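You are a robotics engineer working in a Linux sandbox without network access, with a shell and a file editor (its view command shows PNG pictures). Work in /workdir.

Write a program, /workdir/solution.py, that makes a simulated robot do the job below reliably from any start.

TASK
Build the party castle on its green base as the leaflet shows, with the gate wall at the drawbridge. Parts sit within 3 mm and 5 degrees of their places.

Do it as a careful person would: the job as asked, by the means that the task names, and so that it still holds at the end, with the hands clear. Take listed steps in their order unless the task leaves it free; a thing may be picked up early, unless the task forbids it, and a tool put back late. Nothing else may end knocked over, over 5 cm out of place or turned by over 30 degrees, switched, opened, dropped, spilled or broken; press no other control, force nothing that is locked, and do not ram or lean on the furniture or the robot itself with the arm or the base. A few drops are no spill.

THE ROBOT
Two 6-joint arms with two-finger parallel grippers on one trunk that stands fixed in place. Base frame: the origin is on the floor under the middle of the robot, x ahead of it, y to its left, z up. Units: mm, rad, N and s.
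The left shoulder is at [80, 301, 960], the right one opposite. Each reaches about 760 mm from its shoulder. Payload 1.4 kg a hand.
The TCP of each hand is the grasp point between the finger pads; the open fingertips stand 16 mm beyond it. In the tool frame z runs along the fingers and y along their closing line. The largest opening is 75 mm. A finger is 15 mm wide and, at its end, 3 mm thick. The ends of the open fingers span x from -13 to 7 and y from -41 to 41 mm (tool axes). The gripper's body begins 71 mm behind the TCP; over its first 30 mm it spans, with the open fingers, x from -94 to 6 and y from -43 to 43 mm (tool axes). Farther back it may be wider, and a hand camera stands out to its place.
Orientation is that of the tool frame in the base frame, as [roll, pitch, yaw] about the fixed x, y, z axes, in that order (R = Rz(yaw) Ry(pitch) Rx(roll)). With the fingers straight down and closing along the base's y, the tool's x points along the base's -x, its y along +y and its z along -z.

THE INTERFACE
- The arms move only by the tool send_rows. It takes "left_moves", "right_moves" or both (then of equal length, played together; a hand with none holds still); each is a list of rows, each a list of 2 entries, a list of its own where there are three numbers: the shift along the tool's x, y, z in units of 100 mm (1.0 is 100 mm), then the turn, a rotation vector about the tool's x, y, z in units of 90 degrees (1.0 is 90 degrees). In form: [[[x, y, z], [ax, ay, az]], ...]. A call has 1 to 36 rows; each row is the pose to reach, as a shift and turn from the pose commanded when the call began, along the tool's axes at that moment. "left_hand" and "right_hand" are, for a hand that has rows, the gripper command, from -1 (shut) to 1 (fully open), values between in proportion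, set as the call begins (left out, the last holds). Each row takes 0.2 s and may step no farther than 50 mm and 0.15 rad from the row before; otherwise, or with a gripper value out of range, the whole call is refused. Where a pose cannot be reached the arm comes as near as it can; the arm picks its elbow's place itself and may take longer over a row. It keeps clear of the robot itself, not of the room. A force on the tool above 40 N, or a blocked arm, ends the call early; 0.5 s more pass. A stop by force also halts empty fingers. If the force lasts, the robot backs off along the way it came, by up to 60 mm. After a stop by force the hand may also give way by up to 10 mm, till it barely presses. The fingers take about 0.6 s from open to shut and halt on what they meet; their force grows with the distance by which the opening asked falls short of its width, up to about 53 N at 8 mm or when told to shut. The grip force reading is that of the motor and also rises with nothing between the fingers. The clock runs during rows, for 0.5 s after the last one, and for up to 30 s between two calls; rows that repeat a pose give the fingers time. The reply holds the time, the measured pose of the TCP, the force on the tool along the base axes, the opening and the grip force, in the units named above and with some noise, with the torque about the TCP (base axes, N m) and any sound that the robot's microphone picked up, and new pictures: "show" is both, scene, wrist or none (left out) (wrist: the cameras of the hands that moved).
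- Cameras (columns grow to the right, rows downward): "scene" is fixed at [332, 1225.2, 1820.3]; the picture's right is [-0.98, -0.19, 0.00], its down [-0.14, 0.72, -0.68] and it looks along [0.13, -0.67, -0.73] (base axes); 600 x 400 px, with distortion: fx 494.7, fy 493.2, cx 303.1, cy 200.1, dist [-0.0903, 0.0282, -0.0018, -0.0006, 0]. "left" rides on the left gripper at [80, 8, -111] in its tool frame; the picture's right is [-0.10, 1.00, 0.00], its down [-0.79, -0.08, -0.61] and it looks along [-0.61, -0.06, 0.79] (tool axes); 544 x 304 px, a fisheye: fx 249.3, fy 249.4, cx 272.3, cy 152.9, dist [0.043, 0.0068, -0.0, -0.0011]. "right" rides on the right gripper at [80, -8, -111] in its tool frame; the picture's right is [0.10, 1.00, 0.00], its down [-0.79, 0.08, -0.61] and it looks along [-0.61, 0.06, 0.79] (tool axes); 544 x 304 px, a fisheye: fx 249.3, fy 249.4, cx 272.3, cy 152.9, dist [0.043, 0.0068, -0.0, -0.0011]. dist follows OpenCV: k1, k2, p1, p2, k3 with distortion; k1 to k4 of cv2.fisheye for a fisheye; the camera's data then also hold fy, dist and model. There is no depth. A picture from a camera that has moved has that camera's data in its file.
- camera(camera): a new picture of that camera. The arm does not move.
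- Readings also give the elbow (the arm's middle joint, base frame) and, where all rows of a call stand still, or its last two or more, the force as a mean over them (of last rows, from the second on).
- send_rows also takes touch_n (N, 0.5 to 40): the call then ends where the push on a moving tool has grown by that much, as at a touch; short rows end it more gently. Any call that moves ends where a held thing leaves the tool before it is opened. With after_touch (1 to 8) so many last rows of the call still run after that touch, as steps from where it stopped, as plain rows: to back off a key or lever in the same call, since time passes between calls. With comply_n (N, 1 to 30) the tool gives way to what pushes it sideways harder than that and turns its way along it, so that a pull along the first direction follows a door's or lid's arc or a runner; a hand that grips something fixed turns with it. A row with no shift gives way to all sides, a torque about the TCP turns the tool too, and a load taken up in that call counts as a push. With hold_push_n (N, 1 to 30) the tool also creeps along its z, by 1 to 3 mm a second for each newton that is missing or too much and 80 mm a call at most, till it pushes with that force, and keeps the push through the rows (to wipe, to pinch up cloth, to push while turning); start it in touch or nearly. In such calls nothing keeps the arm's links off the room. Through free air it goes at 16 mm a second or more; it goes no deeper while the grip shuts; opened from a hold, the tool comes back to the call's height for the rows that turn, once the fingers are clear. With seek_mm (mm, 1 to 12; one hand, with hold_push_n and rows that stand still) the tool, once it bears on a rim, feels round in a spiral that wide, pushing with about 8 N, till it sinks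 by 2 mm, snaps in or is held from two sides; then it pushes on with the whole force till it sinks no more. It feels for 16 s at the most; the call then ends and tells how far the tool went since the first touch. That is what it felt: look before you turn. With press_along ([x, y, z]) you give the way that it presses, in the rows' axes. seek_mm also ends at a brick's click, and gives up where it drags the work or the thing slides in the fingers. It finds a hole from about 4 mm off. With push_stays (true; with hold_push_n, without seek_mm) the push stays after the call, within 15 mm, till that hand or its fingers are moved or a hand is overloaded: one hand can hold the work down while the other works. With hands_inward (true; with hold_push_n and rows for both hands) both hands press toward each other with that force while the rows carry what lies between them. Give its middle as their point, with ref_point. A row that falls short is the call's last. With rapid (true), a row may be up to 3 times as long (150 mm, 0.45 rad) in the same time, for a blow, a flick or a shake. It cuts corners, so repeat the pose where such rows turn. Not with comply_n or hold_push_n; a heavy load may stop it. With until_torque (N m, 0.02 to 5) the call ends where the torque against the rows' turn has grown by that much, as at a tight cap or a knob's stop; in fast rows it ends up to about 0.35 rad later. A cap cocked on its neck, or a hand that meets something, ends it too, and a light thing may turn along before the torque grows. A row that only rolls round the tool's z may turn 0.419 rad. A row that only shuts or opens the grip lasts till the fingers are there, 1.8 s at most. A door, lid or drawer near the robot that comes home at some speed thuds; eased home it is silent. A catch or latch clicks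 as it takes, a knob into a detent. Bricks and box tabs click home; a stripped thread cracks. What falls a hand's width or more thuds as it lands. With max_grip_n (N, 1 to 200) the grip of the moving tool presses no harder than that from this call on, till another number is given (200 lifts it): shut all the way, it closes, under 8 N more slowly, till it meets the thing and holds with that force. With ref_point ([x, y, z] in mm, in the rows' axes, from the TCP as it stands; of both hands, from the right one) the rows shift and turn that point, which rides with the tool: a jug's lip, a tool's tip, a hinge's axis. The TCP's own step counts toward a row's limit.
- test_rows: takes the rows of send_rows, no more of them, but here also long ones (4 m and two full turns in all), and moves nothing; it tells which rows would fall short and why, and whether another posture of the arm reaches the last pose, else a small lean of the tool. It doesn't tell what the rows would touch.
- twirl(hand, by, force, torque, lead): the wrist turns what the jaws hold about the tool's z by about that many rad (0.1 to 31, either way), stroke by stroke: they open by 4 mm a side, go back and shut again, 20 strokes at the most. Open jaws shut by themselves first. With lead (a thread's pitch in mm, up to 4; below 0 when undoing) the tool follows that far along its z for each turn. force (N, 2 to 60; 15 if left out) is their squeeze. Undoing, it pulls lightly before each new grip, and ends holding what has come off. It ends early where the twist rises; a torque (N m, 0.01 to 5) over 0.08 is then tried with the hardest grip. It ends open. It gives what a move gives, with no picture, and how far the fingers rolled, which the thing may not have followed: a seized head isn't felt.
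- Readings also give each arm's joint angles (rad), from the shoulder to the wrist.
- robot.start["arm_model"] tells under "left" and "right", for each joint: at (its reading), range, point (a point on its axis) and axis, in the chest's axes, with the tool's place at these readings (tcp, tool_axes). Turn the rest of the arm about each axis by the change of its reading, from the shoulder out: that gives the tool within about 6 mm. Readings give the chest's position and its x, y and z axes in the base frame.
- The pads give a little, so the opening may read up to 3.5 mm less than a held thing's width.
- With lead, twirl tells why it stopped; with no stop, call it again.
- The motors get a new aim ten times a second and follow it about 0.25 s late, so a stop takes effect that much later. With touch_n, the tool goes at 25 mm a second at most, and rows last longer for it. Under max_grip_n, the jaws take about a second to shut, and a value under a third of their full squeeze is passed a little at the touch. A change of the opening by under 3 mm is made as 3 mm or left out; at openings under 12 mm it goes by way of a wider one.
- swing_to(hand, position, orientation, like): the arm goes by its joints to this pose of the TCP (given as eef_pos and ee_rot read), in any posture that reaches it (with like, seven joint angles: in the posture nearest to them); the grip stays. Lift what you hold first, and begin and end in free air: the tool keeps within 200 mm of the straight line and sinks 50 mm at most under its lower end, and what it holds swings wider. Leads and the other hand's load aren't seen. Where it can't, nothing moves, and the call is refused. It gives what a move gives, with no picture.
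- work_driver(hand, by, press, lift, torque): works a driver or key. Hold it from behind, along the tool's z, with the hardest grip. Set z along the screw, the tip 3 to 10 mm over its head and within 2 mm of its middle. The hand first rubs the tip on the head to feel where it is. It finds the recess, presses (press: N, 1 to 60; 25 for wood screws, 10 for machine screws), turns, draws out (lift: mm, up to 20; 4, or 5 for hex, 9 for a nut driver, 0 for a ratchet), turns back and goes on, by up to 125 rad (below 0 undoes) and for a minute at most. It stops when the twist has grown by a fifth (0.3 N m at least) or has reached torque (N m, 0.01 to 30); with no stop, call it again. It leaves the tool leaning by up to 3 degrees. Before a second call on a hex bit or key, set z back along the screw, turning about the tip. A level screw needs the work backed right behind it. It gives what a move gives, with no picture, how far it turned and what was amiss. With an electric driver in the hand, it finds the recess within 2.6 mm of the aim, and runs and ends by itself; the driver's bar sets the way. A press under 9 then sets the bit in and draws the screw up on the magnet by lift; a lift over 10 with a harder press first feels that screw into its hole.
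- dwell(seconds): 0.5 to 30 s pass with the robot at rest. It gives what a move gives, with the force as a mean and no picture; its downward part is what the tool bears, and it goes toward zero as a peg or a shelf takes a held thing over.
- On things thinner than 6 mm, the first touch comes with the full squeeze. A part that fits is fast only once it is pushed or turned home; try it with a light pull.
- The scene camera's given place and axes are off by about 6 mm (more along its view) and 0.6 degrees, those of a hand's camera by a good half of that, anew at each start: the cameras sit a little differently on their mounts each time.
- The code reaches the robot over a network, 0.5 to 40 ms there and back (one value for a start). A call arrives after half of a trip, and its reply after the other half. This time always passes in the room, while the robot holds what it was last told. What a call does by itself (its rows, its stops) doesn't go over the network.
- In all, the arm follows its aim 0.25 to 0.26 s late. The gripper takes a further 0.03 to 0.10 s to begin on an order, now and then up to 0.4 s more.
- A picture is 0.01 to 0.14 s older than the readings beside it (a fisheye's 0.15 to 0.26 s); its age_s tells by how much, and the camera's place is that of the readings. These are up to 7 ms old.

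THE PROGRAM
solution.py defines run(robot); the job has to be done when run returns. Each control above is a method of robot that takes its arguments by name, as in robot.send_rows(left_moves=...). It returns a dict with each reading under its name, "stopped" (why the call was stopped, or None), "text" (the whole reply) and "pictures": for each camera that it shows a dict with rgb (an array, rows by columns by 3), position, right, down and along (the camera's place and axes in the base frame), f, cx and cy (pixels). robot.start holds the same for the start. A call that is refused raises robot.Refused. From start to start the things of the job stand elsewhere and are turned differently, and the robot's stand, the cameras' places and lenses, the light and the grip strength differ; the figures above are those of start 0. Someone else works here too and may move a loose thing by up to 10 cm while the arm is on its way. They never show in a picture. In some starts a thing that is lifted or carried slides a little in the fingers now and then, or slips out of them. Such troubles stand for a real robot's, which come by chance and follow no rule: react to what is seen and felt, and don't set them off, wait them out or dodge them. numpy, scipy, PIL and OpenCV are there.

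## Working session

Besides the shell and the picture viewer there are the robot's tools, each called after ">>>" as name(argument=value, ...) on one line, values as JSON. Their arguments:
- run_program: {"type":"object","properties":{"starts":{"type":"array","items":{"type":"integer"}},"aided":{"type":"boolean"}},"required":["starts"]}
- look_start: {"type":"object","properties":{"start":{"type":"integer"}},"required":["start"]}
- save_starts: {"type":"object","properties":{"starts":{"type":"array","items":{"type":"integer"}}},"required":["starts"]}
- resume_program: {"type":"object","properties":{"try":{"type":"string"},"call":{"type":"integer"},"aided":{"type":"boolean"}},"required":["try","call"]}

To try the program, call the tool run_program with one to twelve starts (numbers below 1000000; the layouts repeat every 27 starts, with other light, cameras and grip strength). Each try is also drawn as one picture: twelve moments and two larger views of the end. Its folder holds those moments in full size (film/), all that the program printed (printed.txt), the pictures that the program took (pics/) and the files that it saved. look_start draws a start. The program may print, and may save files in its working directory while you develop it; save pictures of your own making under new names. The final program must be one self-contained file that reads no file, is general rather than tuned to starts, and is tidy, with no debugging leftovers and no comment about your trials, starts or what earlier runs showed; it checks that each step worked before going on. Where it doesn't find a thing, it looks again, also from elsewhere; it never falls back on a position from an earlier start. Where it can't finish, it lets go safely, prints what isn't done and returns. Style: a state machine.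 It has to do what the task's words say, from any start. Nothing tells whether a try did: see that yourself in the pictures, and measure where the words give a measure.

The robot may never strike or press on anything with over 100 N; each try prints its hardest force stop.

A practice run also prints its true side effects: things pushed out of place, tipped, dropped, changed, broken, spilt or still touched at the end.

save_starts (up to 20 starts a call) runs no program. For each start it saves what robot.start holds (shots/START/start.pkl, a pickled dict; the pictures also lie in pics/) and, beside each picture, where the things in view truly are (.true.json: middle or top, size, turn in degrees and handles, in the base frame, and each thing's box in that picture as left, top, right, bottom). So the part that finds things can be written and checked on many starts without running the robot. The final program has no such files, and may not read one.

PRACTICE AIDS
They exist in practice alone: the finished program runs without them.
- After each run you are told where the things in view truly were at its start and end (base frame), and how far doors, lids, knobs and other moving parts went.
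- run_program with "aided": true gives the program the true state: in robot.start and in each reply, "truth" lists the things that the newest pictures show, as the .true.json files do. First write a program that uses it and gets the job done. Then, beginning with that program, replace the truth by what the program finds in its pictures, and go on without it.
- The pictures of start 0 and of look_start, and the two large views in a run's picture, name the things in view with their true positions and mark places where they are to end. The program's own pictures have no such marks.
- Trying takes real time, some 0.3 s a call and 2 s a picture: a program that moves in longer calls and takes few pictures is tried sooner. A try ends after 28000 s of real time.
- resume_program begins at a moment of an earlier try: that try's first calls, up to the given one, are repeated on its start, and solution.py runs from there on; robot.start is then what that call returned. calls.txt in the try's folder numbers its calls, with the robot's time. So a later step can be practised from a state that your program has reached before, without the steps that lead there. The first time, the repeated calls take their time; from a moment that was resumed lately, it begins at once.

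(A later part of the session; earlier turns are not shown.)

```bash
cd /workdir && cat src/z_builder.py
```

```text
# ---------------------------------------------------------------- the job, state by state

MOST_STEPS, MOST_TROUBLES = 500, 40
MOST_TWIST, MOST_TURNS = 2.4 * DEG, 9  # how far a pennant may point off its way, and how often it is turned back
MOST_POSTS = 3  # how many places the watching camera tries before it makes do with a poor view


class Builder(Workshop):
    """The state machine: each state does one step, checks it, and returns the next state.

    prepare > take_stock > choose > approach > grasp > carry > post_observer > line_up > push_home > check_place > choose ...
    A part that can't be put in as it can be taken goes by way of set_down. Doubt about the castle leads to inspect, and any
    trouble to recover. In the end each flag goes through check_flag, and through reach_flag > turn_flag till it points its way.
    """

    def __init__(self, robot):
        super().__init__(robot)
        self.refused = robot.Refused
        self.troubles = 0
        self.failures = collections.Counter()  # how often each thing that was tried has gone wrong
        self.calibrated = False
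        self.searching = True  # whether parts have to be looked for
        self.doubtful = False  # whether the castle has to be looked over
        self.clues = []  # where parts were last seen that are no longer there
        self.unchecked = []  # the slots whose flags have not yet been seen to point their way
        self.views, self.posts = [], []
        self.slot = self.part = self.take = self.rest = self.origin = self.change = self.excess = None

    @property
    def arm(self):
        return self.take.arm

    @property
    def twist(self):
        """How far the flag in hand points off the way that the leaflet shows."""
        return yaw_of(self.part.stance)

    def run(self, state):
        for _ in range(MOST_STEPS):
            try:
                state = state()
            except (Trouble, self.refused) as trouble:
                print(f"{state.__name__}: {trouble}")
                self.troubles += 1
                state = self.recover
            if state is None or self.troubles >= MOST_TROUBLES:
                break
        self.finish()

    # ---- getting to know the table

    def prepare(self):
        for arm in self.arms:
            arm.synchronise()
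            arm.grip(FULL_OPENING, 1)
        for arm in self.arms:
            self.park(arm)
        pose = self.find_base()
        if pose is None:
            raise Trouble("the base is not to be seen")
        self.base = Thing("base", pose)
        self.views = self.calibrate()
        if not self.views:
            raise Trouble("the pictures of the base don't agree")
        self.calibrated = True
        return self.take_stock

    def take_stock(self):
        """Looks for the parts that are missing: near where they were last seen, then all over the table."""
        self.fences.append(LOW)
        rounds = [[spot + offset[:2] for spot in self.clues for offset in ring]
                  for ring in ([(0, 0), (40, 40)], circle(110, 0, 5))] * bool(self.clues)
        for spots in rounds + [SURVEY, np.add(SURVEY, (45, -50))]:
            self.views += self.survey(spots)
            self.recognise(self.views)
            if not self.missing():
                break
        self.fence_in()
        self.views, self.clues, self.searching = [], [], False
        return self.choose

    def forget(self, things):
        """Notes that things are not where they were thought to be."""
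        parts = [part for part in self.parts if part in things]
        self.parts = [part for part in self.parts if part not in parts]
        self.placed = {slot: part for slot, part in self.placed.items() if part not in parts}
        self.views, self.clues = [], self.clues + [part.centre[:2] for part in parts]
        self.searching |= bool(parts)
        self.doubtful |= self.base in things
        return self.choose

    def inspect(self):
        """Looks the castle over from several sides; what is not in its place has to be found and put in again."""
        for arm in self.arms:
            self.park(arm)
        views = [view for arm in self.free_arms() for view in self.base_views(arm, 4 // len(self.free_arms()))]
        absent = self.check_castle(views)
        if self.base in absent:
            pose = self.find_base()
            if pose is None:
                raise Trouble("the base is not to be seen")
            change = pose @ inverse(self.base.pose)
            for thing in [self.base, *self.placed.values()]:
                thing.pose = change @ thing.pose
            return self.inspect
        self.forget(absent)
        self.doubtful, self.unchecked = False, list(FLAGS)
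        return self.choose

    # ---- planning

    def open_slots(self):
        """The empty slots of the first step of the leaflet that has any."""
        return next(filter(None, ([slot for slot in step if slot not in self.placed] for step in STEPS)), [])

    def choose(self):
        """Picks the next slot, the part for it and the way to take that."""
        if self.doubtful:
            return self.inspect
        if self.take and self.arm.load:
            return self.carry if self.rest is None else self.set_down
        if self.searching:
            return self.take_stock
        slots = self.open_slots()
        if not slots:
            return self.check_flag if self.unchecked else None
        picks = {part: self.ways_to_take(part) for part in self.loose() if any(slot.kind == part.kind for slot in slots)}
        now, later = {}, {}
        for slot in slots:
            others = [Thing(other.kind, self.base.pose @ other.pose) for other in slots if other is not slot]
            now[slot], later[slot] = (put_options(self.arms, self.obstacles() + more, slot.kind, slot_ways(self.base, slot))
                                      for more in ([], others))
        pairs = [(slot, part) for slot in slots for part in picks if part.kind == slot.kind and not self.blocked(slot, part)]
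        for self.slot, self.part in ranked_jobs(*({(slot, part): rough_cost(picks[part], puts[slot]) for slot, part in pairs}
                                                  for puts in (now, later))):
            plan = (*cheapest(picks[self.part], now[self.slot]), None)
            if plan[0] > HANDLING[self.part.kind].regrasp + 4:
                plan = min(plan, self.staging(picks[self.part], now[self.slot]), key=lambda each: each[0])
            cost, self.take, self.rest = plan
            if np.isfinite(cost):
                return self.approach
        if picks and self.failures[tuple(slots)] < 2:
            self.failures[tuple(slots)] += 1
            return self.forget(picks)
        return None

    def ways_to_take(self, part):
        options = pick_options(self.arms, self.obstacles(part), part, self.lift_for(part))
        for key, take in options.details.items():
            options.costs[key] += 6 * self.failures[part, take.arm, id(take.grasp)]
        return options

    def lift_for(self, part):
        """How far a part has to rise to be free: more if it is stuck in the castle."""
        inside = (abs(apply(inverse(self.base.pose), part.centre)[:2]) < 100).all()
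        return max(LIFT, BASE_TOP + TOWER_TOP + HOVER - part.pose[2, 3]) if inside and part.kind in ("wall", "gate") else LIFT

    def staging(self, pick, put):
        """The best plan by way of up to three set-downs: its cost, the first take and the first pose to set the part down in."""
        best, poses, stages, regrasp = (np.inf, None, None), [], [], pick.handling.regrasp
        if np.isfinite(pick.costs.min() + put.costs.min()):
            for more in filter(None, itertools.islice(self.free_rests(self.part), 20)):
                poses += more
                stages += [put_options(self.arms, self.obstacles(self.part), self.part.kind, [Way(pose, [LIFT], 0.0)]) for pose in more]
                costs = np.array([(stage.costs + pick.handling.costs).ravel() for stage in stages])
                hops = np.array([regrasp + (own + costs).min(1) for own in costs])
                onward = np.array([cheapest(stage, put)[0] for stage in stages])
                for _ in range(2):
                    onward = np.minimum(onward, (hops + onward).min(1))
                firsts = [cheapest(pick, stage) for stage in stages]
                best = min(((first + regrasp + rest, take, pose) for (first, take), rest, pose in zip(firsts, onward, poses)),
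                           key=lambda plan: plan[0])
                if best[0] < 2 * regrasp:
                    break
        return best

    # ---- taking a part

    def approach(self):
        """Looks at the part and its neighbours from above, before the hand goes down among them."""
        arm, part = self.arm, self.part
        part.pose = self.take.pose
        self.park(arm.other)
        near = arm.calibration.backward(backed_off(part.pose @ self.take.tool, BACK_OFF))
        self.views = self.look_from(arm, self.vantages(arm, np.add(circle(65, 0, 8), part.centre), (210, 330),
                                                       lambda postures, eyes: stride(postures, near) - eyes[:, 2], [LOW]))
        absent = self.gone(self.views[0]) if self.views else []
        if absent:
            return self.forget(absent)
        arm.grip(self.take.opening, 3)
        return self.grasp

    def grasp(self):
        """Brings the fingers round the part, looking on the way, shuts them and lifts it."""
        arm, part, take = self.arm, self.part, self.take
        self.failures[part, arm, id(take.grasp)] += 1
        level = abs(part.pose[2, :3]).max() > 0.9999 and part.kind != "flag"
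        belief = Belief(part, spread([5, 5, 2], [0.7 if level else 4] * 2 + [0.1 if "roof" in part.kind else 4]))
        if self.views:
            self.confirm(part, self.views, belief)
        self.move(arm, arm.calibration.backward(backed_off(part.pose @ take.tool, BACK_OFF)))
        for distance, pace in ((20, 16), (0, 9)):
            self.views.append(arm.look())
            if self.confirm(part, self.views, belief, (10, 5, 2.5, 1.5), 0.58 if self.failures[part.kind] < 3 else 0.3) is False:
                self.failures[part.kind] += 1
                self.back_off(arm)
                return self.forget([part])
            arm.line(backed_off(part.pose @ take.tool, distance), pace)
        self.confirm(part, self.views + [arm.look()], belief, (6, 3, 1.5))
        if norm(difference(arm.tool, part.pose @ take.tool)[:3]) > 2.0:
            arm.trim(part.pose @ take.tool)
        self.views = []
        force = HANDLING[part.kind].force
        gently = take.skew > 0 and part.kind in ("wall", "gate")
        arm.grip(0, 7, max_grip_n=3 if gently else force)
        if not gently and not self.holding():
            arm.grip(0, 5)
            if not self.holding():
                raise Trouble(f"the fingers stop at {arm.opening:.1f} mm on the {part.kind}")
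        arm.load, arm.release, self.origin = part, min(take.opening, take.grasp.width + 18), arm.tool
        arm.hold = arm.first_hold = squared(inverse(arm.tool) @ part.pose, take.grasp)
        arm.line(shifted(arm.tool, Z * take.lift), 12)
        arm.grip(0, 3, max_grip_n=force)
        self.check_hold()
        self.failures[part, arm, id(take.grasp)] -= 1
        return self.choose

    def holding(self):
        return -3.6 < self.arm.opening - self.take.grasp.width < 1.0

    def check_hold(self):
        """Makes sure that the part is in the fingers; a tower shows the hand's own camera how it sits there."""
        arm, part = self.arm, self.part
        if not self.holding():
            raise Trouble(f"the {part.kind} is not held as it should be")
        if part.kind == "tower":
            self.find_slide(arm, [arm.look()])
            arm.hold = inverse(arm.tool) @ part.pose

    # ---- putting it down to take it anew

    def set_down(self):
        """Puts the held part down as planned, or else on any free spot, or else back where it was taken."""
        arm, part = self.arm, self.part
        self.park(arm.other)
        planned = [] if self.rest is None else [[self.rest]]
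        ways = (best_way(arm, self.obstacles(), [Way(pose, [LIFT], 0.0) for pose in poses])
                for poses in itertools.chain(planned, self.free_rests(part)) if poses)
        way = next(filter(None, ways), None)
        if way:
            self.move(arm, arm.calibration.backward(shifted(way.pose, Z * LIFT) @ inverse(arm.hold)))
            self.check_hold()
            rest, tool = way.pose, way.pose @ inverse(arm.hold)
        else:
            self.failures[part, arm, id(self.take.grasp)] += 1
            rest, tool = self.origin @ arm.first_hold, self.origin
            self.move(arm, arm.calibration.backward(shifted(tool, Z * self.take.lift)))
        arm.line(shifted(tool, -Z * 5), 9)
        self.let_go()
        part.pose = rest
        if self.confirm(part, [arm.look()], Belief(part, spread(4, 3))) is False:
            return self.forget([part])
        self.straighten(part)
        return self.choose

    def let_go(self):
        arm = self.arm
        arm.load = None
        arm.grip(arm.release, 4)
        self.back_off(arm)

    # ---- putting it in its place

    def carry(self):
        """Brings the part over its slot, high enough to be clear even if it has slid down in the fingers."""
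        arm, part = self.arm, self.part
        self.park(arm.other)
        slots = [slot for slot in self.open_slots() if slot.kind == part.kind and not self.blocked(slot, part)]
        for self.slot in sorted(slots, key=lambda slot, planned=self.slot: slot is not planned):
            way = best_way(arm, self.obstacles(), slot_ways(self.base, self.slot))
            if way:
                self.change, self.posts = inverse(self.base.pose @ self.slot.pose) @ way.pose, []
                postures = arm.calibration.backward(np.array([shifted(self.entry(), Z * (HOVER + more)) for more in (20, 10, 0)])
                                                    @ inverse(arm.hold))
                free = (arm.calibration.leeway(postures) > 0) & (self.space(arm).clearance(np.nan_to_num(postures)) > SNUG)
                self.move(arm, postures[free.argmax() if free.any() else -1])
                return self.post_observer
        return self.set_down

    def post_observer(self):
        """Brings the other arm's camera to where it sees the part and its slot from the side."""
        arm, part, slot = self.arm, self.part, self.slot
        goal = self.seat(slot) @ self.change
        tools = np.array([shifted(goal, Z * rise) for rise in (0, slot.depth / 2, slot.depth + 2 * HOVER)]) @ inverse(arm.hold)
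        postures = arm.calibration.backward(np.array([*tools, backed_off(tools[0], BACK_OFF)]))
        swept = [body for posture in postures[~np.isnan(postures).any(1)] for body in arm.bodies(posture, arm.release)]
        mouth, hand = self.entry()[:3, 3], arm.bodies()
        facing = unit((arm.camera(arm.joints).pose[:3, 3] - mouth) * [1, 1, 0])
        marks = [self.placed[support] for support in slot.supports] or [self.base]

        def awkwardness(_, eyes):
            ways = unit(eyes - mouth)
            tried = sum(np.maximum(0, 300 - 600 * norm(ways - unit(post - mouth))) for post in self.posts)
            return norm(eyes - mouth) + 200 * abs(ways @ facing) + 300 * abs(ways[..., 2] - 0.55) + tried

        def clarity(posture):
            camera = arm.other.camera(posture)
            counts = [(norm(apply(body.pose, Sighting(camera, body, self.things() + hand + [part]).points) - mouth) < 95).sum()
                      for body in [part, *marks]]
            return 1 / np.mean(1 / (np.array(counts) + 1.0)) / (100 + awkwardness(posture, camera.pose[:3, 3])) ** 2

        arm.other.grip(0, 1, max_grip_n=10)
        found = self.vantages(arm.other, np.add(circle(50, 0, 8), mouth), (170, 400), awkwardness, swept + [Body(goal, part.shape)])
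        self.look_from(arm.other, sorted(itertools.islice(found, 40), key=clarity, reverse=True))
        self.posts.append(arm.other.camera(arm.other.joints).pose[:3, 3])
        return self.line_up

    def entry(self):
        """The held part's pose as it is about to enter its slot."""
        goal = self.seat(self.slot) @ self.change
        return goal @ frame(Z * (self.slot.depth - self.change[2, 3]) / self.change[2, 2])

    def measure(self, free=True):
        """Finds how the held part stands to the castle, with both cameras; tells whether the watching one shows it well.
        While the part is `free` of its slot, it is looked for wherever it may have slid to."""
        arm, part, mount = self.arm, self.part, self.arm.calibration.mount
        if not self.holding():
            raise Trouble(f"the {part.kind} has slipped out")
        views = [arm.look(), arm.other.look()]
        part.pose = arm.tool @ arm.hold
        absent = self.check_castle(views, part)
        self.doubtful |= bool(absent)
        if self.base in absent or any(self.placed[support] in absent for support in self.slot.supports):
            raise Trouble("the castle is not as it was")
        part.pose = expected = views[0].pose @ inverse(mount) @ arm.hold
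        if free:
            self.find_slide(arm, views)
        hold = squared(mount @ inverse(views[0].pose) @ part.pose, self.take.grasp)
        part.pose = views[0].pose @ inverse(mount) @ hold
        doubt = turned_weight(FLAG_HOLD_DOUBT, part.pose) if part.kind == "flag" else turned_weight(HOLD_DOUBT, arm.tool)
        belief = Belief(part, doubt, inverse(mount) @ hold, views[0])
        sightings = self.fit_castle(views, part, belief)
        count, share = agreement([sighting for sighting in sightings if sighting.view is views[1]], part)
        if shown(sightings, part):
            arm.hold = mount @ inverse(views[0].pose) @ part.pose
        else:
            askew, part.pose = shown(sightings, part, 0.5) is False, expected
            if askew and len(self.posts) > 1 and HANDLING[part.kind].sturdy:
                raise Trouble(f"the {part.kind} doesn't sit in the fingers as it should")
        return count >= 15 and share > 0.55 or len(self.posts) >= MOST_POSTS

    def line_up(self):
        """Corrects the hand till a dip of the shoulder would take the part into its slot, and makes that dip."""
        arm, part, handling = self.arm, self.part, HANDLING[self.part.kind]
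        chosen, strains = None, []
        if not self.measure():
            return self.post_observer
        for attempt in range(22):
            if chosen is None:
                joints = arm.calibration.backward(nudge(self.entry(), difference(arm.tool @ arm.hold, part.pose)) @ inverse(arm.hold))
                if not arm.calibration.leeway(joints) > -0.1:
                    break
                arm.shake_to(joints + SHOULDER * HOVER / arm.slopes()[2, 1])
                strains.append(arm.aim - arm.read)
            if not self.measure():
                return self.post_observer
            entry = self.entry()
            angle, pose = arm.dipped(entry[2, 3])
            miss = handling.weights * difference(pose, entry)
            if max(abs(miss[:3] @ entry[:3, :2]).max() + abs(miss[5]), *abs(miss[3:5])) < handling.play * (1 + attempt / 30):
                arm.dip(angle - 4 / arm.slopes()[2, 1])
                self.measure()
                miss = difference(part.pose, self.entry())
                if miss[2] < -1.8 and norm(miss[:2]) < 3.5 and norm(miss[3:5]) < 6 * DEG:
                    return self.push_home
                chosen = None
                continue
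            chosen, step = finest_step(handling.weights[:, None] * arm.slopes(), miss, handling.play)
            if chosen is not None:
                arm.shake(arm.read + step + np.nansum(strains, 0) / (0.5 + np.isfinite(strains).sum(0)), chosen)
                strains.append(np.where(chosen, arm.aim - arm.read, np.nan))
        raise Trouble(f"the {self.slot.name} doesn't go in")

    def push_home(self):
        arm, part, slot = self.arm, self.part, self.slot
        for beyond, near in ((3, 1.5), (3, 2.5), (6, min(slot.depth / 2, 15))):
            goal = self.seat(slot) @ self.change @ frame(-Z * beyond)
            arm.line(nudge(arm.tool, difference(goal @ inverse(arm.hold), part.pose @ inverse(arm.hold))), 10)
            self.measure(free=False)
            if part.pose[2, 3] < (self.seat(slot) @ self.change)[2, 3] + near:
                self.let_go()
                return self.check_place
        raise Trouble(f"the {slot.name} sticks")

    def check_place(self):
        """Looks at the part with the hand drawn back; it counts as placed only if it is seen to be home."""
        arm, part, slot = self.arm, self.part, self.slot
        views = [arm.look(), arm.other.look()]
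        seat = self.seat(slot)
        part.pose = nearest_like(seat @ standing(0, 0, 0, yaw_of(self.change)), part.kind, seat)
        part.stance = slot.pose
        self.doubtful |= bool(self.check_castle(views, part))
        if slot in FLAGS:
            self.find_twist(slot, part, views)
        sightings = [each for each in self.fit_castle(views, part, Belief(part, spread(2, 3))) if each.body is part]
        if shown(sightings, part) is False:
            self.doubtful = True
            return self.forget([part])
        middle = Z * np.mean([*(point[2] for each in sightings for point in each.points[each.found]), part.shape.centre[2]])
        miss = apply(part.pose, middle) - apply(self.seat(slot), middle)
        if miss[2] > 2.3 or norm(miss[:2]) > 4 or lean_of(part.pose) > (12 if slot in FLAGS else 7) * DEG:
            raise Trouble(f"the {slot.name} is not home")
        self.placed[slot] = part
        self.doubtful |= not self.open_slots()
        return self.choose

    # ---- turning a flag

    def check_flag(self):
        """Measures which way the next flag points, with the nearer arm's camera, and with the other's too if that is unclear."""
        self.slot, views = self.unchecked[0], []
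        flag = self.part = self.placed[self.slot]
        for arm in sorted(self.arms, key=lambda arm: norm(flag.centre - hub(arm.sign))):
            views += self.flag_views(arm, flag)
            if self.look_at_flag(views) > 0.7 and len(views) > 1:
                break
        if abs(self.twist) > MOST_TWIST and self.failures[self.slot] < MOST_TURNS:
            return self.reach_flag
        self.unchecked.remove(self.slot)
        return self.choose

    def look_at_flag(self, views):
        """Finds how the flag stands; returns the share of its edges that the pictures show there."""
        self.doubtful |= bool(self.check_castle(views, self.part))
        if self.doubtful:
            raise Trouble("the castle is not as it was")
        return self.find_twist(self.slot, self.part, views)

    def reach_flag(self):
        """Brings the open fingers round the pennant of a flag that points the wrong way."""
        self.failures[self.slot] += 1
        flag, self.excess = self.part, self.twist
        take = way_to_turn(self.arms, self.obstacles(flag), flag, self.excess)
        if take is None:
            raise Trouble(f"the {self.slot.name} is out of reach")
        self.take, arm, tool = take, take.arm, take.pose @ take.tool
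        self.park(arm.other)
        arm.release = FULL_OPENING
        arm.grip(FULL_OPENING, 3)
        self.move(arm, arm.calibration.backward(backed_off(tool, BACK_OFF)))
        arm.line(nudge(tool, difference(arm.tool, self.watch_flag())), 10)
        return self.turn_flag

    def watch_flag(self):
        """Finds how the flag stands; returns the tool's pose as the castle shows it."""
        views = [self.arm.look()]
        self.look_at_flag(views)
        return views[0].pose @ inverse(self.arm.calibration.mount)

    def turn_flag(self):
        """Closes one finger against the pennant, a little farther each time, till that points the right way."""
        arm, flag, side, lag = self.arm, self.part, np.sign(self.excess), -2.0
        tool = self.watch_flag()
        aim = self.twist - self.excess  # how the right way looks from here
        for share in (0.6, 0.8, 0.9, 1, 1, 1, 1):
            goal = flag.pose @ turn(Z, share * (aim - self.twist))
            width = touching(tool, goal, side) - lag
            if side * (self.twist - aim) < MOST_TWIST / 2 or abs(aim) > 12 * DEG or not width > 12:
                break
            for opening in (width + 5, width, FULL_OPENING):
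                arm.grip(opening, 4, max_grip_n=3)
            flag.pose, flag.stance = goal, inverse(self.base.pose) @ goal
            tool = self.watch_flag()
            lag = touching(tool, flag.pose, side) - width
        self.let_go()
        return self.choose

    # ---- when things go wrong, and the end

    def recover(self):
        """Gets the hands clear, and goes on from what they hold."""
        if not self.calibrated:
            return self.prepare
        if self.take is None:
            return self.choose
        arm, part = self.arm, self.part
        if arm.load:
            arm.grip(0, 4)
            if not self.holding():
                self.let_go()
                self.doubtful = bool(self.placed)
                return self.forget([part])
            self.try_move(arm.other, arm.other.parked)
            self.rise(arm)
            self.failures[part] += 1
            if self.failures[part] % 3 == 0 and HANDLING[part.kind].sturdy:
                self.failures[part, arm, id(self.take.grasp)] += 1
                return self.set_down
        elif part.distance(arm.tool[None, :3, 3])[0] < 25:
            arm.release = self.take.opening
            self.let_go()
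        return self.choose

    def finish(self):
        """Puts down what is still held, takes the hands away and reports."""
        steps = [self.set_down] * bool(self.take and self.arm.load) + [functools.partial(self.park, arm) for arm in self.arms]
        for step in steps:
            try:
                step()
            except (Trouble, self.refused) as trouble:
                print(f"finish: {trouble}")
        undone = [slot.name for step in STEPS for slot in step
                  if slot not in self.placed or abs(yaw_of(inverse(slot.pose) @ self.placed[slot].stance)) > 5 * DEG]
        print("Not done: " + ", ".join(undone) if undone else "The castle is built.")


def run(robot):
    builder = Builder(robot)
    builder.run(builder.prepare)
```

```bash
cd /workdir && cat src/d_arm.py src/f_space.py
```

```text
# ---------------------------------------------------------------- the arms' build

SIDES = {"left": 1, "right": -1}
SHOULDER_OUT, UPPER_ARM, FOREARM, ELBOW_BEND, WRIST_DROP = 20.0, 264.0, math.hypot(245, 60), math.atan2(60, 245), 74.0
WRIST_TO_TCP, MOTOR_OUT = np.array([44.0, 0.0, 166.3]), 68.0
# The joints' limits, drawn in to keep clear of a straight elbow and of a locked wrist.
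LOWEST = np.array([-2.583, -1.536, ELBOW_BEND + 0.185, -1.536, 0.235, -2.059])
HIGHEST = np.array([3.019, 2.059, 3.054, 1.536, 2.907, 2.059])
DOWN = np.diag([-1.0, 1.0, -1.0])
FULL_OPENING = 75.0


def turns(axis, angles):
    """Rotation matrices about a base axis (0, 1 or 2), one for each angle."""
    i, j = (axis + 1) % 3, (axis + 2) % 3
    matrices = np.zeros(np.shape(angles) + (3, 3))
    matrices[..., axis, axis] = 1
    matrices[..., i, i] = matrices[..., j, j] = np.cos(angles)
    matrices[..., j, i] = np.sin(angles)
    matrices[..., i, j] = -np.sin(angles)
    return matrices


def tool_axes(heading, tilt):
    """Fingers leaning out from straight down by `tilt`, toward `heading`."""
    return turns(2, heading) @ turns(1, -np.asarray(tilt)) @ DOWN


def hub(sign):
    return np.array([60.0, 300.0 * sign, 960.0])


def links(sign, joints):
    """The tool's pose and the places of shoulder, elbow, wrist pitch, wrist roll and its motor, for one or many postures."""
    q = np.moveaxis(np.asarray(joints, float), -1, 0)
    swing = turns(2, -sign * q[0])
    pitched = swing @ turns(1, q[1] + q[2] + q[3] - math.pi)
    shoulder = hub(sign) + SHOULDER_OUT * swing[..., 0]
    elbow = shoulder + UPPER_ARM * (swing @ turns(1, q[1]))[..., 2]
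    pitch = elbow + FOREARM * (swing @ turns(1, q[1] + q[2] - ELBOW_BEND))[..., 2]
    roll = pitch - WRIST_DROP * pitched[..., 2]
    tool = np.zeros(q.shape[1:] + (4, 4))
    tool[..., :3, :3] = pitched @ turns(0, sign * (q[4] - math.pi / 2)) @ turns(2, sign * q[5]) @ DOWN
    tool[..., :3, 3] = roll + tool[..., :3, :3] @ WRIST_TO_TCP
    tool[..., 3, 3] = 1
    return tool, np.stack([shoulder, elbow, pitch, roll, roll + MOTOR_OUT * pitched[..., 0]], -2)


def forward(sign, joints):
    return links(sign, joints)[0]


def backward(sign, tool):
    """The joint angles for one or many tool poses; NaN where the arm is too short."""
    axes = tool[..., :3, :3]
    roll = tool[..., :3, 3] - axes @ WRIST_TO_TCP - hub(sign)
    swing = np.arctan2(roll[..., 1], roll[..., 0])
    local = turns(2, -swing) @ axes @ DOWN
    pitch = np.arctan2(local[..., 0, 2], local[..., 2, 2])
    out = np.hypot(roll[..., 0], roll[..., 1]) - SHOULDER_OUT + WRIST_DROP * np.sin(pitch)
    up = roll[..., 2] + WRIST_DROP * np.cos(pitch)
    cosine = (out * out + up * up - UPPER_ARM ** 2 - FOREARM ** 2) / (2 * UPPER_ARM * FOREARM)
    bend = np.where(abs(cosine) < 1.01, np.arccos(np.clip(cosine, -1, 1)), np.nan)
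    shoulder = np.arctan2(out, up) - np.arctan2(FOREARM * np.sin(bend), UPPER_ARM + FOREARM * np.cos(bend))
    elbow = bend + ELBOW_BEND
    return np.stack([-sign * swing, shoulder, elbow, pitch + math.pi - shoulder - elbow,
                     sign * np.arcsin(np.clip(-local[..., 1, 2], -1, 1)) + math.pi / 2,
                     sign * np.arctan2(local[..., 1, 0], local[..., 1, 1])], -1)


def leeway(joints):
    """How far postures are from the joints' limits, in rad; negative if out of reach."""
    return np.nan_to_num(np.minimum(joints - LOWEST, HIGHEST - joints).min(-1), nan=-1.0)


def weight_torques(sign, joints):
    """Roughly the torque that the arm's own weight puts on each joint, in N m."""
    tool, places = links(sign, joints)
    shoulder, elbow, pitch, roll, _ = np.moveaxis(places, -2, 0)
    fingers, level = tool[..., :3, 2], turns(2, -sign * np.asarray(joints)[..., 0])[..., 1]
    masses = [(1.2, (shoulder + elbow) / 2), (0.8, (elbow + pitch) / 2), (0.45, (pitch + roll) / 2),
              (1.1, roll + 58 * fingers)]
    hinges = [(shoulder, level), (elbow, level), (pitch, level), (roll, sign * cross(level, unit(pitch - roll)))]
    torques = [sum(-9.81e-3 * mass * cross(axis, middle - place)[..., 2] for mass, middle in masses[i:])
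               for i, (place, axis) in enumerate(hinges)]
    return np.stack([0 * torques[0], *torques, 0 * torques[0]], -1)


def finger_solids(sign, opening):
    """One finger, from sections at its depths: (z, far edge's x, pad's recess, thickness)."""
    sections = [(16, -5.8, -0.2, 2.75), (-11.2, -29.7, 0.93, 7.5), (-30, -46.3, 1.7, 15.25), (-44, -67, 2.2, 20.5),
                (-50, -93, 2.5, 23.5), (-72, -93, 2.5, 24)]
    rings = [[(x, sign * (opening / 2 + y), z) for x in (6.15, far) for y in (recess, thick)] for z, far, recess, thick in sections]
    return [Solid(rings[0] + rings[1], "black"), Solid(rings[1] + rings[2], "black"),
            Solid(rings[2] + rings[3]), Solid(rings[3] + rings[4] + rings[5])]


@functools.lru_cache(maxsize=None)
def hand_shape(opening):
    """The gripper in its tool frame, open by so many (whole) mm."""
    rails = box((-94, 6), (-43, 43), (-101, -73))
    rack = box((-10, 6), (-41, 41), (-76, -62))
    return Shape([*finger_solids(1, opening), *finger_solids(-1, opening), rails, rack], spacing=2.0)


@functools.lru_cache(maxsize=None)
def wrist_shape(sign):
    """What lies behind the gripper, in its tool frame: the motor housing, and the camera on its stick."""
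    housing = Solid(np.add(circle(32, -101, 8) + circle(32, -196, 8), (-44, 0, 0)))
    camera = box((67, 93), (8 * sign - 13, 8 * sign + 13), (-128, -100))
    return Shape([housing, camera, box((-10, 70), (8 * sign - 7, 8 * sign + 7), (-130, -103))])


@functools.lru_cache(maxsize=None)
def limb_shape(length, radius):
    return Shape([turned([(radius / 2, -radius), (radius, -radius / 3), (radius, length + radius / 3),
                          (radius / 2, length + radius)], 8)])


def limb(start, end, radius):
    """A body round the line between two joints."""
    way = unit(end - start)
    return Body(frame(start, rotation(unit(cross(Z, way) + 1e-9 * X) * math.acos(way[2]))), limb_shape(round(norm(end - start)), radius))


# ---------------------------------------------------------------- free space

ROOMY = 22.0  # the clearance that free moves keep, in mm
CRUISE = 865.0  # long moves stay above this height if they can, clear of things that have been moved unseen
LIMB_RADII = (40, 46, 42, 42)
TOUCH = 3.0  # fingertips may come so much nearer to the table and the boards than to other things
TABLE_TOP = Body(frame((0, 0, TABLE - TOUCH)), Shape([box((-500, 1500), (-1500, 1500), (-100, 0))]))
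TRUNK = [Body(np.eye(4), Shape([box((-200, 172), (-436, 436), (700, 864)), box((-200, 40), (-170, 170), (700, 1250))]))] + [
    Body(frame(hub(sign)), Shape([turned([(52, -120), (52, 45)], 12)])) for sign in SIDES.values()]


def clustered(balls, size=32):
    """Splits balls (x, y, z, radius) into equally long groups of near neighbours."""
    if len(balls) <= size:
        return [balls[np.arange(size) % len(balls)]]
    order = np.argsort(balls[:, np.ptp(balls[:, :3], axis=0).argmax()], kind="stable")
    half = size * math.ceil(len(balls) / size / 2)
    return clustered(balls[order[:half]], size) + clustered(balls[order[half:]], size)


def skin_balls(solids, spacing, radius):
    points = np.vstack([solid.skin(spacing)[0] for solid in solids])
    return np.column_stack([points, np.full(len(points), radius)])


@functools.lru_cache(maxsize=None)
def hand_balls(sign, opening):
    """The hand as groups of balls: fine at the fingertips, coarser and with more to spare farther back."""
    solids = hand_shape(opening).solids
    pieces = [(solids[i:i + 1], spacing, radius) for finger in (0, 4)
              for i, spacing, radius in ((finger, 4.5, 0), (finger + 1, 7, 1.5), (finger + 2, 10, 3), (finger + 3, 13, 4))]
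    pieces += [(solids[8:], 15, 6), (wrist_shape(sign).solids[:1], 24, 9), (wrist_shape(sign).solids[1:], 14, 5)]
    return np.array([group for piece in pieces for group in clustered(skin_balls(*piece))])


@functools.lru_cache(maxsize=None)
def part_balls(shape):
    return np.array(clustered(skin_balls([Solid(shape.corners)], 9, 0)))


class Space:
    """Tells how far a hand, what it holds and its arm are from a set of bodies."""

    def __init__(self, arm, bodies, opening, load=None):
        """`load` is the held part as a body in the tool frame."""
        self.arm, self.bodies = arm, bodies
        self.balls = hand_balls(arm.sign, 3 * math.ceil(min(opening, FULL_OPENING) / 3))
        if load:
            held = part_balls(load.shape).copy()
            held[..., :3] = apply(load.pose, held[..., :3])
            self.balls = np.vstack([self.balls, held])
        self.centres = (self.balls[..., :3].min(1) + self.balls[..., :3].max(1)) / 2
        self.radii = (norm(self.balls[..., :3] - self.centres[:, None]) + self.balls[..., 3]).max(1)

    def hand_clearance(self, tools, bodies, most):
        """The least distance of the hand from some bodies for each of some tool poses, up to `most`."""
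        least = np.full(len(tools), most, float)
        centres = self.centres @ tools[:, :3, :3].transpose(0, 2, 1) + tools[:, None, :3, 3]
        low, high = centres.min(1) - self.radii.max() - most, centres.max(1) + self.radii.max() + most
        for body in bodies:
            corners = body.corners
            near = np.flatnonzero((low < corners.max(0)).all(1) & (high > corners.min(0)).all(1) & (least > -10))
            if not len(near):
                continue
            rough = body.distance(centres[near].reshape(-1, 3)).reshape(len(near), -1) - self.radii
            poses, groups = np.nonzero(rough < least[near, None])
            if len(poses):
                poses, balls = near[poses], self.balls[groups]
                points = balls[..., :3] @ tools[poses, :3, :3].transpose(0, 2, 1) + tools[poses, None, :3, 3]
                np.minimum.at(least, poses, (body.distance(points.reshape(-1, 3)).reshape(len(poses), -1) - balls[..., 3]).min(1))
        return least

    def clearance(self, postures, most=ROOMY):
        """The same for postures, with the forearm too; the hand keeps off the robot's own body as the readings have it."""
        postures = np.asarray(postures)
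        calibration = self.arm.calibration
        tools, places = links(self.arm.sign, postures - calibration.offsets)
        least = np.minimum(self.hand_clearance(calibration.forward(postures), self.bodies, most), self.hand_clearance(tools, TRUNK, most))
        shoulder, elbow, pitch, roll, motor = np.moveaxis(places, 1, 0)
        beads = np.stack([elbow + (pitch - elbow) * share for share in np.linspace(0, 1, 8)] + [(pitch + roll) / 2, motor], 1)
        low, high = beads.min((0, 1)) - LIMB_RADII[1] - most, beads.max((0, 1)) + LIMB_RADII[1] + most
        for body in self.bodies:
            corners = body.corners
            if (low < corners.max(0)).all() and (high > corners.min(0)).all():
                distances = body.distance(beads.reshape(-1, 3)).reshape(len(beads), -1)
                least = np.minimum(least, distances.min(1) - LIMB_RADII[1])
        centres = self.centres @ tools[:, :3, :3].transpose(0, 2, 1) + (tools[:, :3, 3] - shoulder)[:, None]
        upper = (elbow - shoulder)[:, None]
        shares = np.clip((centres * upper).sum(2) / UPPER_ARM ** 2, 0, 1)
        return np.minimum(least, (norm(centres - shares[..., None] * upper) - self.radii).min(1) - LIMB_RADII[0] - 5)


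def travel(sign, postures):
    """How far the hand has gone at each posture of a path, in mm, with turns counted by the hand's far end."""
    tools = forward(sign, postures)
    cosines = ((tools[1:, :3, :3] * tools[:-1, :3, :3]).sum((1, 2)) - 1) / 2
    steps = np.maximum(norm(np.diff(tools[:, :3, 3], axis=0)), 330 * np.arccos(np.clip(cosines, -1, 1)))
    return np.concatenate([[0], np.cumsum(steps + 1e-9)])


def filled(sign, postures, spacing):
    """A path through the postures in even steps of the joints."""
    path = [postures[0]]
    for start, end in itertools.pairwise(postures):
        count = math.ceil(travel(sign, np.linspace(start, end, 5))[-1] / spacing)
        path += list(np.linspace(start, end, count + 1)[1:])


def stride(postures, start):
    """A rough measure of the way from `start` to each posture, in mm."""
    return norm((postures - start) * [450, 450, 350, 280, 250, 250])


def route(space, start, goal, chance):
    """A path between two postures and its clearances, or None; it may begin and end close to things."""
    sign, calibration = space.arm.sign, space.arm.calibration
    first, last = space.clearance([start, goal])
    limits = (np.min([start, goal, LOWEST + calibration.offsets + 0.03], 0), np.max([start, goal, HIGHEST + calibration.offsets - 0.03], 0))

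    def raised(posture, height):
        return posture - np.array([0, 1.0, 0.25, -0.6, 0, 0]) * height / 450

    def drawn_in(posture):
        return np.concatenate([posture[:1], space.arm.parked[1:4], posture[4:]])

    ends = calibration.forward(np.array([start, goal]))
    lowest = (space.centres @ ends[:, 2, :3].T + ends[:, 2, 3] - space.radii[:, None]).min(0)
    wanted = np.maximum(CRUISE - lowest, 0) * (norm(ends[0, :2, 3] - ends[1, :2, 3]) > 120)
    heights = sorted(itertools.product((0, 45, 100, 170), repeat=2), key=lambda pair: abs(pair - 1.15 * wanted).sum())
    detours = [[raised(start, up), raised(goal, down)] for up, down in heights]
    detours += [[raised(start, up), drawn_in(start), drawn_in(goal), raised(goal, up)] for up in (60, 150)]
    detours += [[via + chance.normal(0, 0.05 + k % 250 / 600, 6) for via in detours[chance.integers(1, len(detours))]]
                for k in range(750)]
    for vias, room in zip(detours, np.interp(range(len(detours)), (250, 750), (ROOMY, ROOMY / 2))):
        path = filled(sign, [start, *np.clip(vias, *limits), goal], 14)
        gone = travel(sign, path)
        needed = np.minimum(room, np.minimum(first + 0.12 * gone, last + 0.12 * (gone[-1] - gone))) - 1.5
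        if (space.clearance(path[2::5]) >= needed[2::5]).all() if len(path) > 2 else True:
            clearances = space.clearance(path, 2 * ROOMY)
            if (clearances >= needed).all():
                return path, clearances
    return None


def lookouts(arm, target, nearest, farthest, chance, count=4000):
    """Random postures that have a point in clear view above the fingers, and the camera's place in each."""
    mount = arm.calibration.mount
    bearing = math.atan2(*(target - hub(arm.sign))[1::-1])
    axes = tool_axes(bearing + chance.uniform(-2, 2, count), chance.uniform(-45, 65, count) * DEG)
    axes = axes @ turns(0, chance.uniform(-0.5, 0.5, count))
    spots = unit(np.column_stack([chance.uniform(-0.55, 0.55, count), chance.uniform(-0.45, -0.1, count), np.ones(count)]))
    eyes = target - (axes @ mount[:3, :3] @ spots[..., None])[..., 0] * chance.uniform(nearest, farthest, (count, 1))
    tools = np.tile(np.eye(4), (count, 1, 1))
    tools[:, :3, :3], tools[:, :3, 3] = axes, eyes - axes @ mount[:3, 3]
    postures = arm.calibration.backward(tools)
    kept = (arm.calibration.leeway(postures) > 0.08) & (eyes[:, 2] > target[2])
    return postures[kept], eyes[kept]
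```

```bash
cd /workdir && cat dev/t79.py; cat dev/ed.py; cat src/g_driver.py
```

```text
exec(open('/workdir/dev/env.py').read())
if len(sys.argv)>2: exec(sys.argv[2])
for s in eval(sys.argv[1]):
    if not os.path.exists(f'cks4/{s}.pkl'): continue
    b=take(f'cks4/{s}.pkl'); out=[]; t=time.time()
    for a in b.arms: a.read=a.aim=a.parked.copy()
    b.fence_in(); b.unchecked=[]
    for step in range(12):
        if len(b.placed)>=8: break
        b.take=None; r=b.choose()
        if r!=b.approach: out.append('STUCK'); break
        k=b.take; T=k.pose@k.tool; p=b.part
        pk=b.ways_to_take(p); key=[q for q,v in pk.details.items() if v.grasp is k.grasp and v.arm is k.arm][0]
        tag=f"{p.kind[0].upper()}{k.arm.side[0]}{pk.costs[key]:.0f}"
        if b.rest is None:
            a=k.arm; a.load=p; a.hold=inverse(k.grasp.tool); a.release=24; w=best_way(a,b.obstacles(),slot_ways(b.base,b.slot)); a.load=None; tag+=f"+{w.cost:.0f}"
        if b.rest is not None or k.skew: tag+=f"({p.centre[0]:.0f} h{k.grasp.pinch[2]:.0f} t{math.acos(-k.grasp.tool[2,2])/DEG:.0f} s{k.skew/DEG:.0f})"
        if b.rest is None: p.pose=b.base.pose@b.slot.pose; p.stance=b.slot.pose; b.placed[b.slot]=p
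        else: p.pose=b.rest; tag+='>'
        out.append(tag)
    print(s,' '.join(out),'%.0fs'%(time.time()-t),flush=True)
# ed.py: helper for exact replacements
def sub(path,*pairs):
    p='/workdir/'+path; s=open(p).read()
    for a,b in zip(pairs[::2],pairs[1::2]):
        assert s.count(a)==1,(path,s.count(a),a[:70]); s=s.replace(a,b)
    open(p,'w').write(s)
def between(path,a,b,new):
    p='/workdir/'+path; s=open(p).read(); assert s.count(a)==1,(s.count(a),a); i=s.index(a); j=s.index(b,i+len(a)) if b else len(s)
    open(p,'w').write(s[:i]+new+s[j:])


# ---------------------------------------------------------------- driving an arm

DRAG = np.array([7.5, 21.0, 15.0, 13.0, 11.5, 11.5]) * 1e-3  # how far a moving joint trails its aim
DROOP = np.array([0.0, 3.0, 4.0, 0.0, 0.0, 0.0]) * 1e-3  # how far it hangs beyond its aim in the mean
SWING = np.array([9.5, 0.0, 17.0, -17.0, 17.0, 15.0]) * 1e-3  # the size of the swings that shake a joint loose
SCATTER = np.array([1.8, 0.0, 3.5, 2.0, 1.3, 1.4]) * 1e-3  # how far from its aim a shaken joint comes to rest
SHOULDER, WIND = np.eye(6)[1], 0.026  # the joint that lowers the hand, and the lead with which it just moves
ROW_LIMIT, ROW_SHIFT, ROW_TURN = 36, 48.0, 0.14


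class Trouble(Exception):
    """A step did not work, and things may no longer be where they were."""


class Arm:
    """One arm with its gripper and camera. Postures are true joint angles unless they are named `read` or `aim`."""

    def __init__(self, robot, side):
        self.robot, self.side, self.sign = robot, side, SIDES[side]
        self.note(robot.start)
        self.aim = self.read
        self.adrift = True  # whether the robot may be commanded to another pose than that of the aim
        self.picture = robot.start["pictures"][side]
        self.given_mount = inverse(forward(self.sign, self.read)) @ camera_pose(self.picture)
        self.calibration = Calibration(self.sign, self.given_mount)
        self.parked = backward(self.sign, frame((250, 390 * self.sign, 1020), tool_axes(0.4 * self.sign, 0.1)))
        self.other = None  # the other arm
        self.load = None  # the part in the fingers
        self.hold = self.first_hold = None  # its pose in the tool frame, now and when it was taken
        self.release = None  # the opening at which to let it go

    def note(self, reply):
        axes = Rotation.from_euler("xyz", reply[self.side + "_ee_rot"]).as_matrix()
        self.read = backward(self.sign, frame(reply[self.side + "_eef_pos"], axes))
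        self.opening = min(max(reply[self.side + "_grip_width"], 0.0), FULL_OPENING)
        self.force = np.array(reply[self.side + "_contact_force"])

    @property
    def strain(self):
        return np.clip(self.aim - self.read, -2.5 * DRAG, 2.5 * DRAG)

    @property
    def joints(self):
        return self.calibration.true_joints(self.read, self.strain)

    @property
    def tool(self):
        return self.calibration.forward(self.joints)

    def bodies(self, joints=None, opening=None):
        """The arm as it stands, or as it would in another posture, for what it obstructs and hides."""
        joints = self.joints if joints is None else joints
        tool = self.calibration.forward(joints)
        places = apply(self.calibration.root, links(self.sign, joints)[1])
        return [Body(tool, hand_shape(round(self.opening if opening is None else opening))), Body(tool, wrist_shape(self.sign)),
                *(limb(start, end, radius) for start, end, radius in zip(places, places[1:], LIMB_RADII))]

    def synchronise(self):
        """Makes the pose that the robot is commanded to known, by commanding the one it stands at."""
        tool = forward(self.sign, self.read)
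        with contextlib.suppress(self.robot.Refused):
            reply = self.robot.swing_to(hand=self.side, position=tool[:3, 3].tolist(),
                                        orientation=Rotation.from_matrix(tool[:3, :3]).as_euler("xyz").tolist())
            self.aim, self.adrift = self.read, bool(reply["stopped"])
            self.note(reply)

    def send(self, aims, opening=None, **options):
        """Plays motor aims as rows, filling in more where a step is too long."""
        rows, last = [], self.aim
        for aim in aims:
            step = difference(forward(self.sign, aim), forward(self.sign, last))
            count = math.ceil(max(1.0, 1.04 * norm(step[:3]) / ROW_SHIFT, 1.04 * norm(step[3:]) / ROW_TURN))
            rows += [last + (aim - last) * (k + 1) / count for k in range(count)]
            last = aim
        if opening is not None:
            options[self.side + "_hand"] = float(np.clip(2 * opening / FULL_OPENING - 1, -1, 1))
        for first in range(0, len(rows), ROW_LIMIT):
            batch = np.array(rows[first:first + ROW_LIMIT])
            steps = inverse(forward(self.sign, self.aim)) @ forward(self.sign, batch)
            moves = [[(step[:3, 3] / 100).tolist(), (rotvec(step[:3, :3]) / (math.pi / 2)).tolist()] for step in steps]
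            reply = self.robot.send_rows(**{self.side + "_moves": moves}, **options)
            self.note(reply)
            fault = reply["stopped"] or next((line for line in reply["text"].splitlines() if "out of reach" in line), None)
            self.aim = self.read if fault else batch[-1]
            if self.load:
                self.load.pose = self.tool @ self.hold
            if fault:
                self.adrift = True
                raise Trouble(fault)

    def aim_for(self, joints, way=0.0):
        """The motor aims that bring the joints to these angles when they come moving in this way (-1 to 1 each)."""
        return joints - self.calibration.bias(joints) - DROOP + DRAG * way

    def follow(self, path, pace):
        """Goes along a path at `pace` mm a row (one value, or one for each posture), leading each joint by its drag."""
        gone = travel(self.sign, path)
        pace = np.minimum(pace, 12 + 0.9 * np.minimum(gone, gone[-1] - gone))
        times = np.concatenate([[0], np.cumsum(np.diff(gone) * 2 / (pace[1:] + pace[:-1]))])
        moments = np.linspace(0, times[-1], math.ceil(times[-1]) + 1)
        rows = np.stack([np.interp(moments, times, angles) for angles in path.T], -1)
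        ways = np.clip(np.diff(rows, axis=0) / 6e-4, -1, 1)
        aims = list(self.aim_for(rows[1:], ways))
        self.send(aims + aims[-1:] * 2 + [self.aim_for(rows[-1], 0.6 * ways[-1])])

    def within_reach(self, tool, count=17):
        """Tool poses on the straight way to a pose and their postures, as far along it as the arm can get."""
        start, step = self.tool, difference(tool, self.tool)
        tools = np.array([nudge(start, step * share) for share in np.linspace(0, 1, count)])
        postures = np.vstack([self.joints, self.calibration.backward(tools[1:])])
        leeways = self.calibration.leeway(postures)
        reached = np.cumprod(leeways > min(-0.1, leeways[0] - 0.01)).sum()
        return tools[:reached], postures[:reached]

    def line(self, tool, pace):
        """Takes the tool straight to a pose."""
        path = self.within_reach(tool, 9)[1]
        if len(path) < 9:
            raise Trouble("a straight move is out of reach")
        self.follow(path, pace)

    def trim(self, tool):
        """Edges the joints that are off toward a pose nearby."""
        goal = self.calibration.backward(tool)
        for _ in range(6):
            miss = np.nan_to_num(goal - self.joints)
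            off, way = abs(miss) > [0.0022, 0.002, 0.0025, 0.004, 0.005, 0.01], np.sign(miss)
            if not off.any():
                break
            lead = np.maximum(way * (self.aim + DROOP - self.read), 0.6 * DRAG) + np.clip(0.8 * abs(miss), 0.003, 0.015)
            aim = np.where(off, self.read - DROOP + way * np.minimum(lead, 2.5 * DRAG), self.aim)
            self.send([(self.aim + aim) / 2, aim, aim])

    def shake_to(self, joints):
        """Comes to a posture from above, with the other joints swinging ever less about it, so that they end unstrained."""
        centre = self.aim_for(joints)
        leads = [-0.03 - WIND] * 3 + list(np.linspace(WIND - 0.03, WIND, 7))
        self.send([centre + SWING * size * (-1) ** (k + 1) + SHOULDER * lead
                   for k, (size, lead) in enumerate(zip(np.linspace(2.4, 0.5, 10), leads))]
                  + [centre + SHOULDER * WIND, centre + SHOULDER * WIND / 2])

    def shake(self, centre, chosen):
        """Shakes only the chosen joints to new aims; friction holds the others."""
        centre = np.where(chosen, centre, self.aim)
        self.send([centre + SWING * chosen * size * (-1) ** (k + 1) for k, size in enumerate(np.linspace(1.9, 0.6, 16))]
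                  + [centre] * 2)

    def dip(self, angle):
        """Lowers the hand by the shoulder alone, and presses a little if it doesn't get there."""
        goal, start = self.read[1] + angle, self.aim + SHOULDER * (self.read - DROOP - self.aim)
        self.send([start + SHOULDER * (WIND + angle * share) for share in (0.25, 0.5, 0.75, 1, 1)])
        for _ in range(3):
            if goal - self.read[1] > 0.0025:
                self.send([self.aim + SHOULDER * min(goal - self.read[1], 0.008)] * 2)

    def slopes(self):
        """How the held part's pose changes with each joint's angle."""
        poses = self.calibration.forward(self.joints + 1e-4 * np.vstack([np.zeros(6), np.eye(6)])) @ self.hold
        return np.array([difference(pose, poses[0]) for pose in poses[1:]]).T * 1e4

    def dipped(self, height):
        """The angle of the dip that brings the held part to a height, and the part's pose then."""
        angle, rate, back = 0.0, self.slopes()[2, 1], inverse(self.tool) @ self.load.pose
        for _ in range(4):
            pose = self.calibration.forward(self.joints + SHOULDER * angle) @ back
            angle += (height - pose[2, 3]) / rate
        return angle, pose

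    def grip(self, opening, rows=4, **options):
        self.send([self.aim] * rows, opening, **options)

    def gripper(self):
        """The hand as its own camera has it."""
        return Body(inverse(self.calibration.mount), hand_shape(round(self.opening)))

    def camera(self, joints):
        return Camera(self.picture, self.calibration.forward(joints) @ self.calibration.mount, self.gripper(), TRUNK)

    def look(self):
        self.picture = self.robot.camera(camera=self.side)["pictures"][self.side]
        view = View(self.picture, self.calibration.camera(self.read, self.strain), self.gripper(), TRUNK + self.other.bodies())
        view.arm, view.read, view.strain = self, self.read, self.strain
        return view


def finest_step(slopes, miss, play):
    """Which of the light joints to shake, and by how much, so that the least is left of a miss when the shoulder has dipped.
    Each joint that is shaken adds its scatter. None if they can't make up for the miss."""
    plans = []
    for swing, pitch, roll, twist in list(itertools.product((False, True), repeat=4))[1:]:
        chosen = np.array([swing, False, False, pitch, roll, twist])
        used = slopes * (chosen + SHOULDER)
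        step = np.linalg.solve(used.T @ used + 4 * np.eye(6), -used.T @ miss)
        left = used @ step + miss
        plans.append((left @ left + ((used * SCATTER) ** 2).sum(), abs(left).max(), chosen, step * chosen))
    usable = [plan for plan in plans if plan[1] < 0.75 * play and abs(plan[3]).max() < 0.04]
    return min(usable, key=lambda plan: plan[0])[2:] if usable else (None, None)
```

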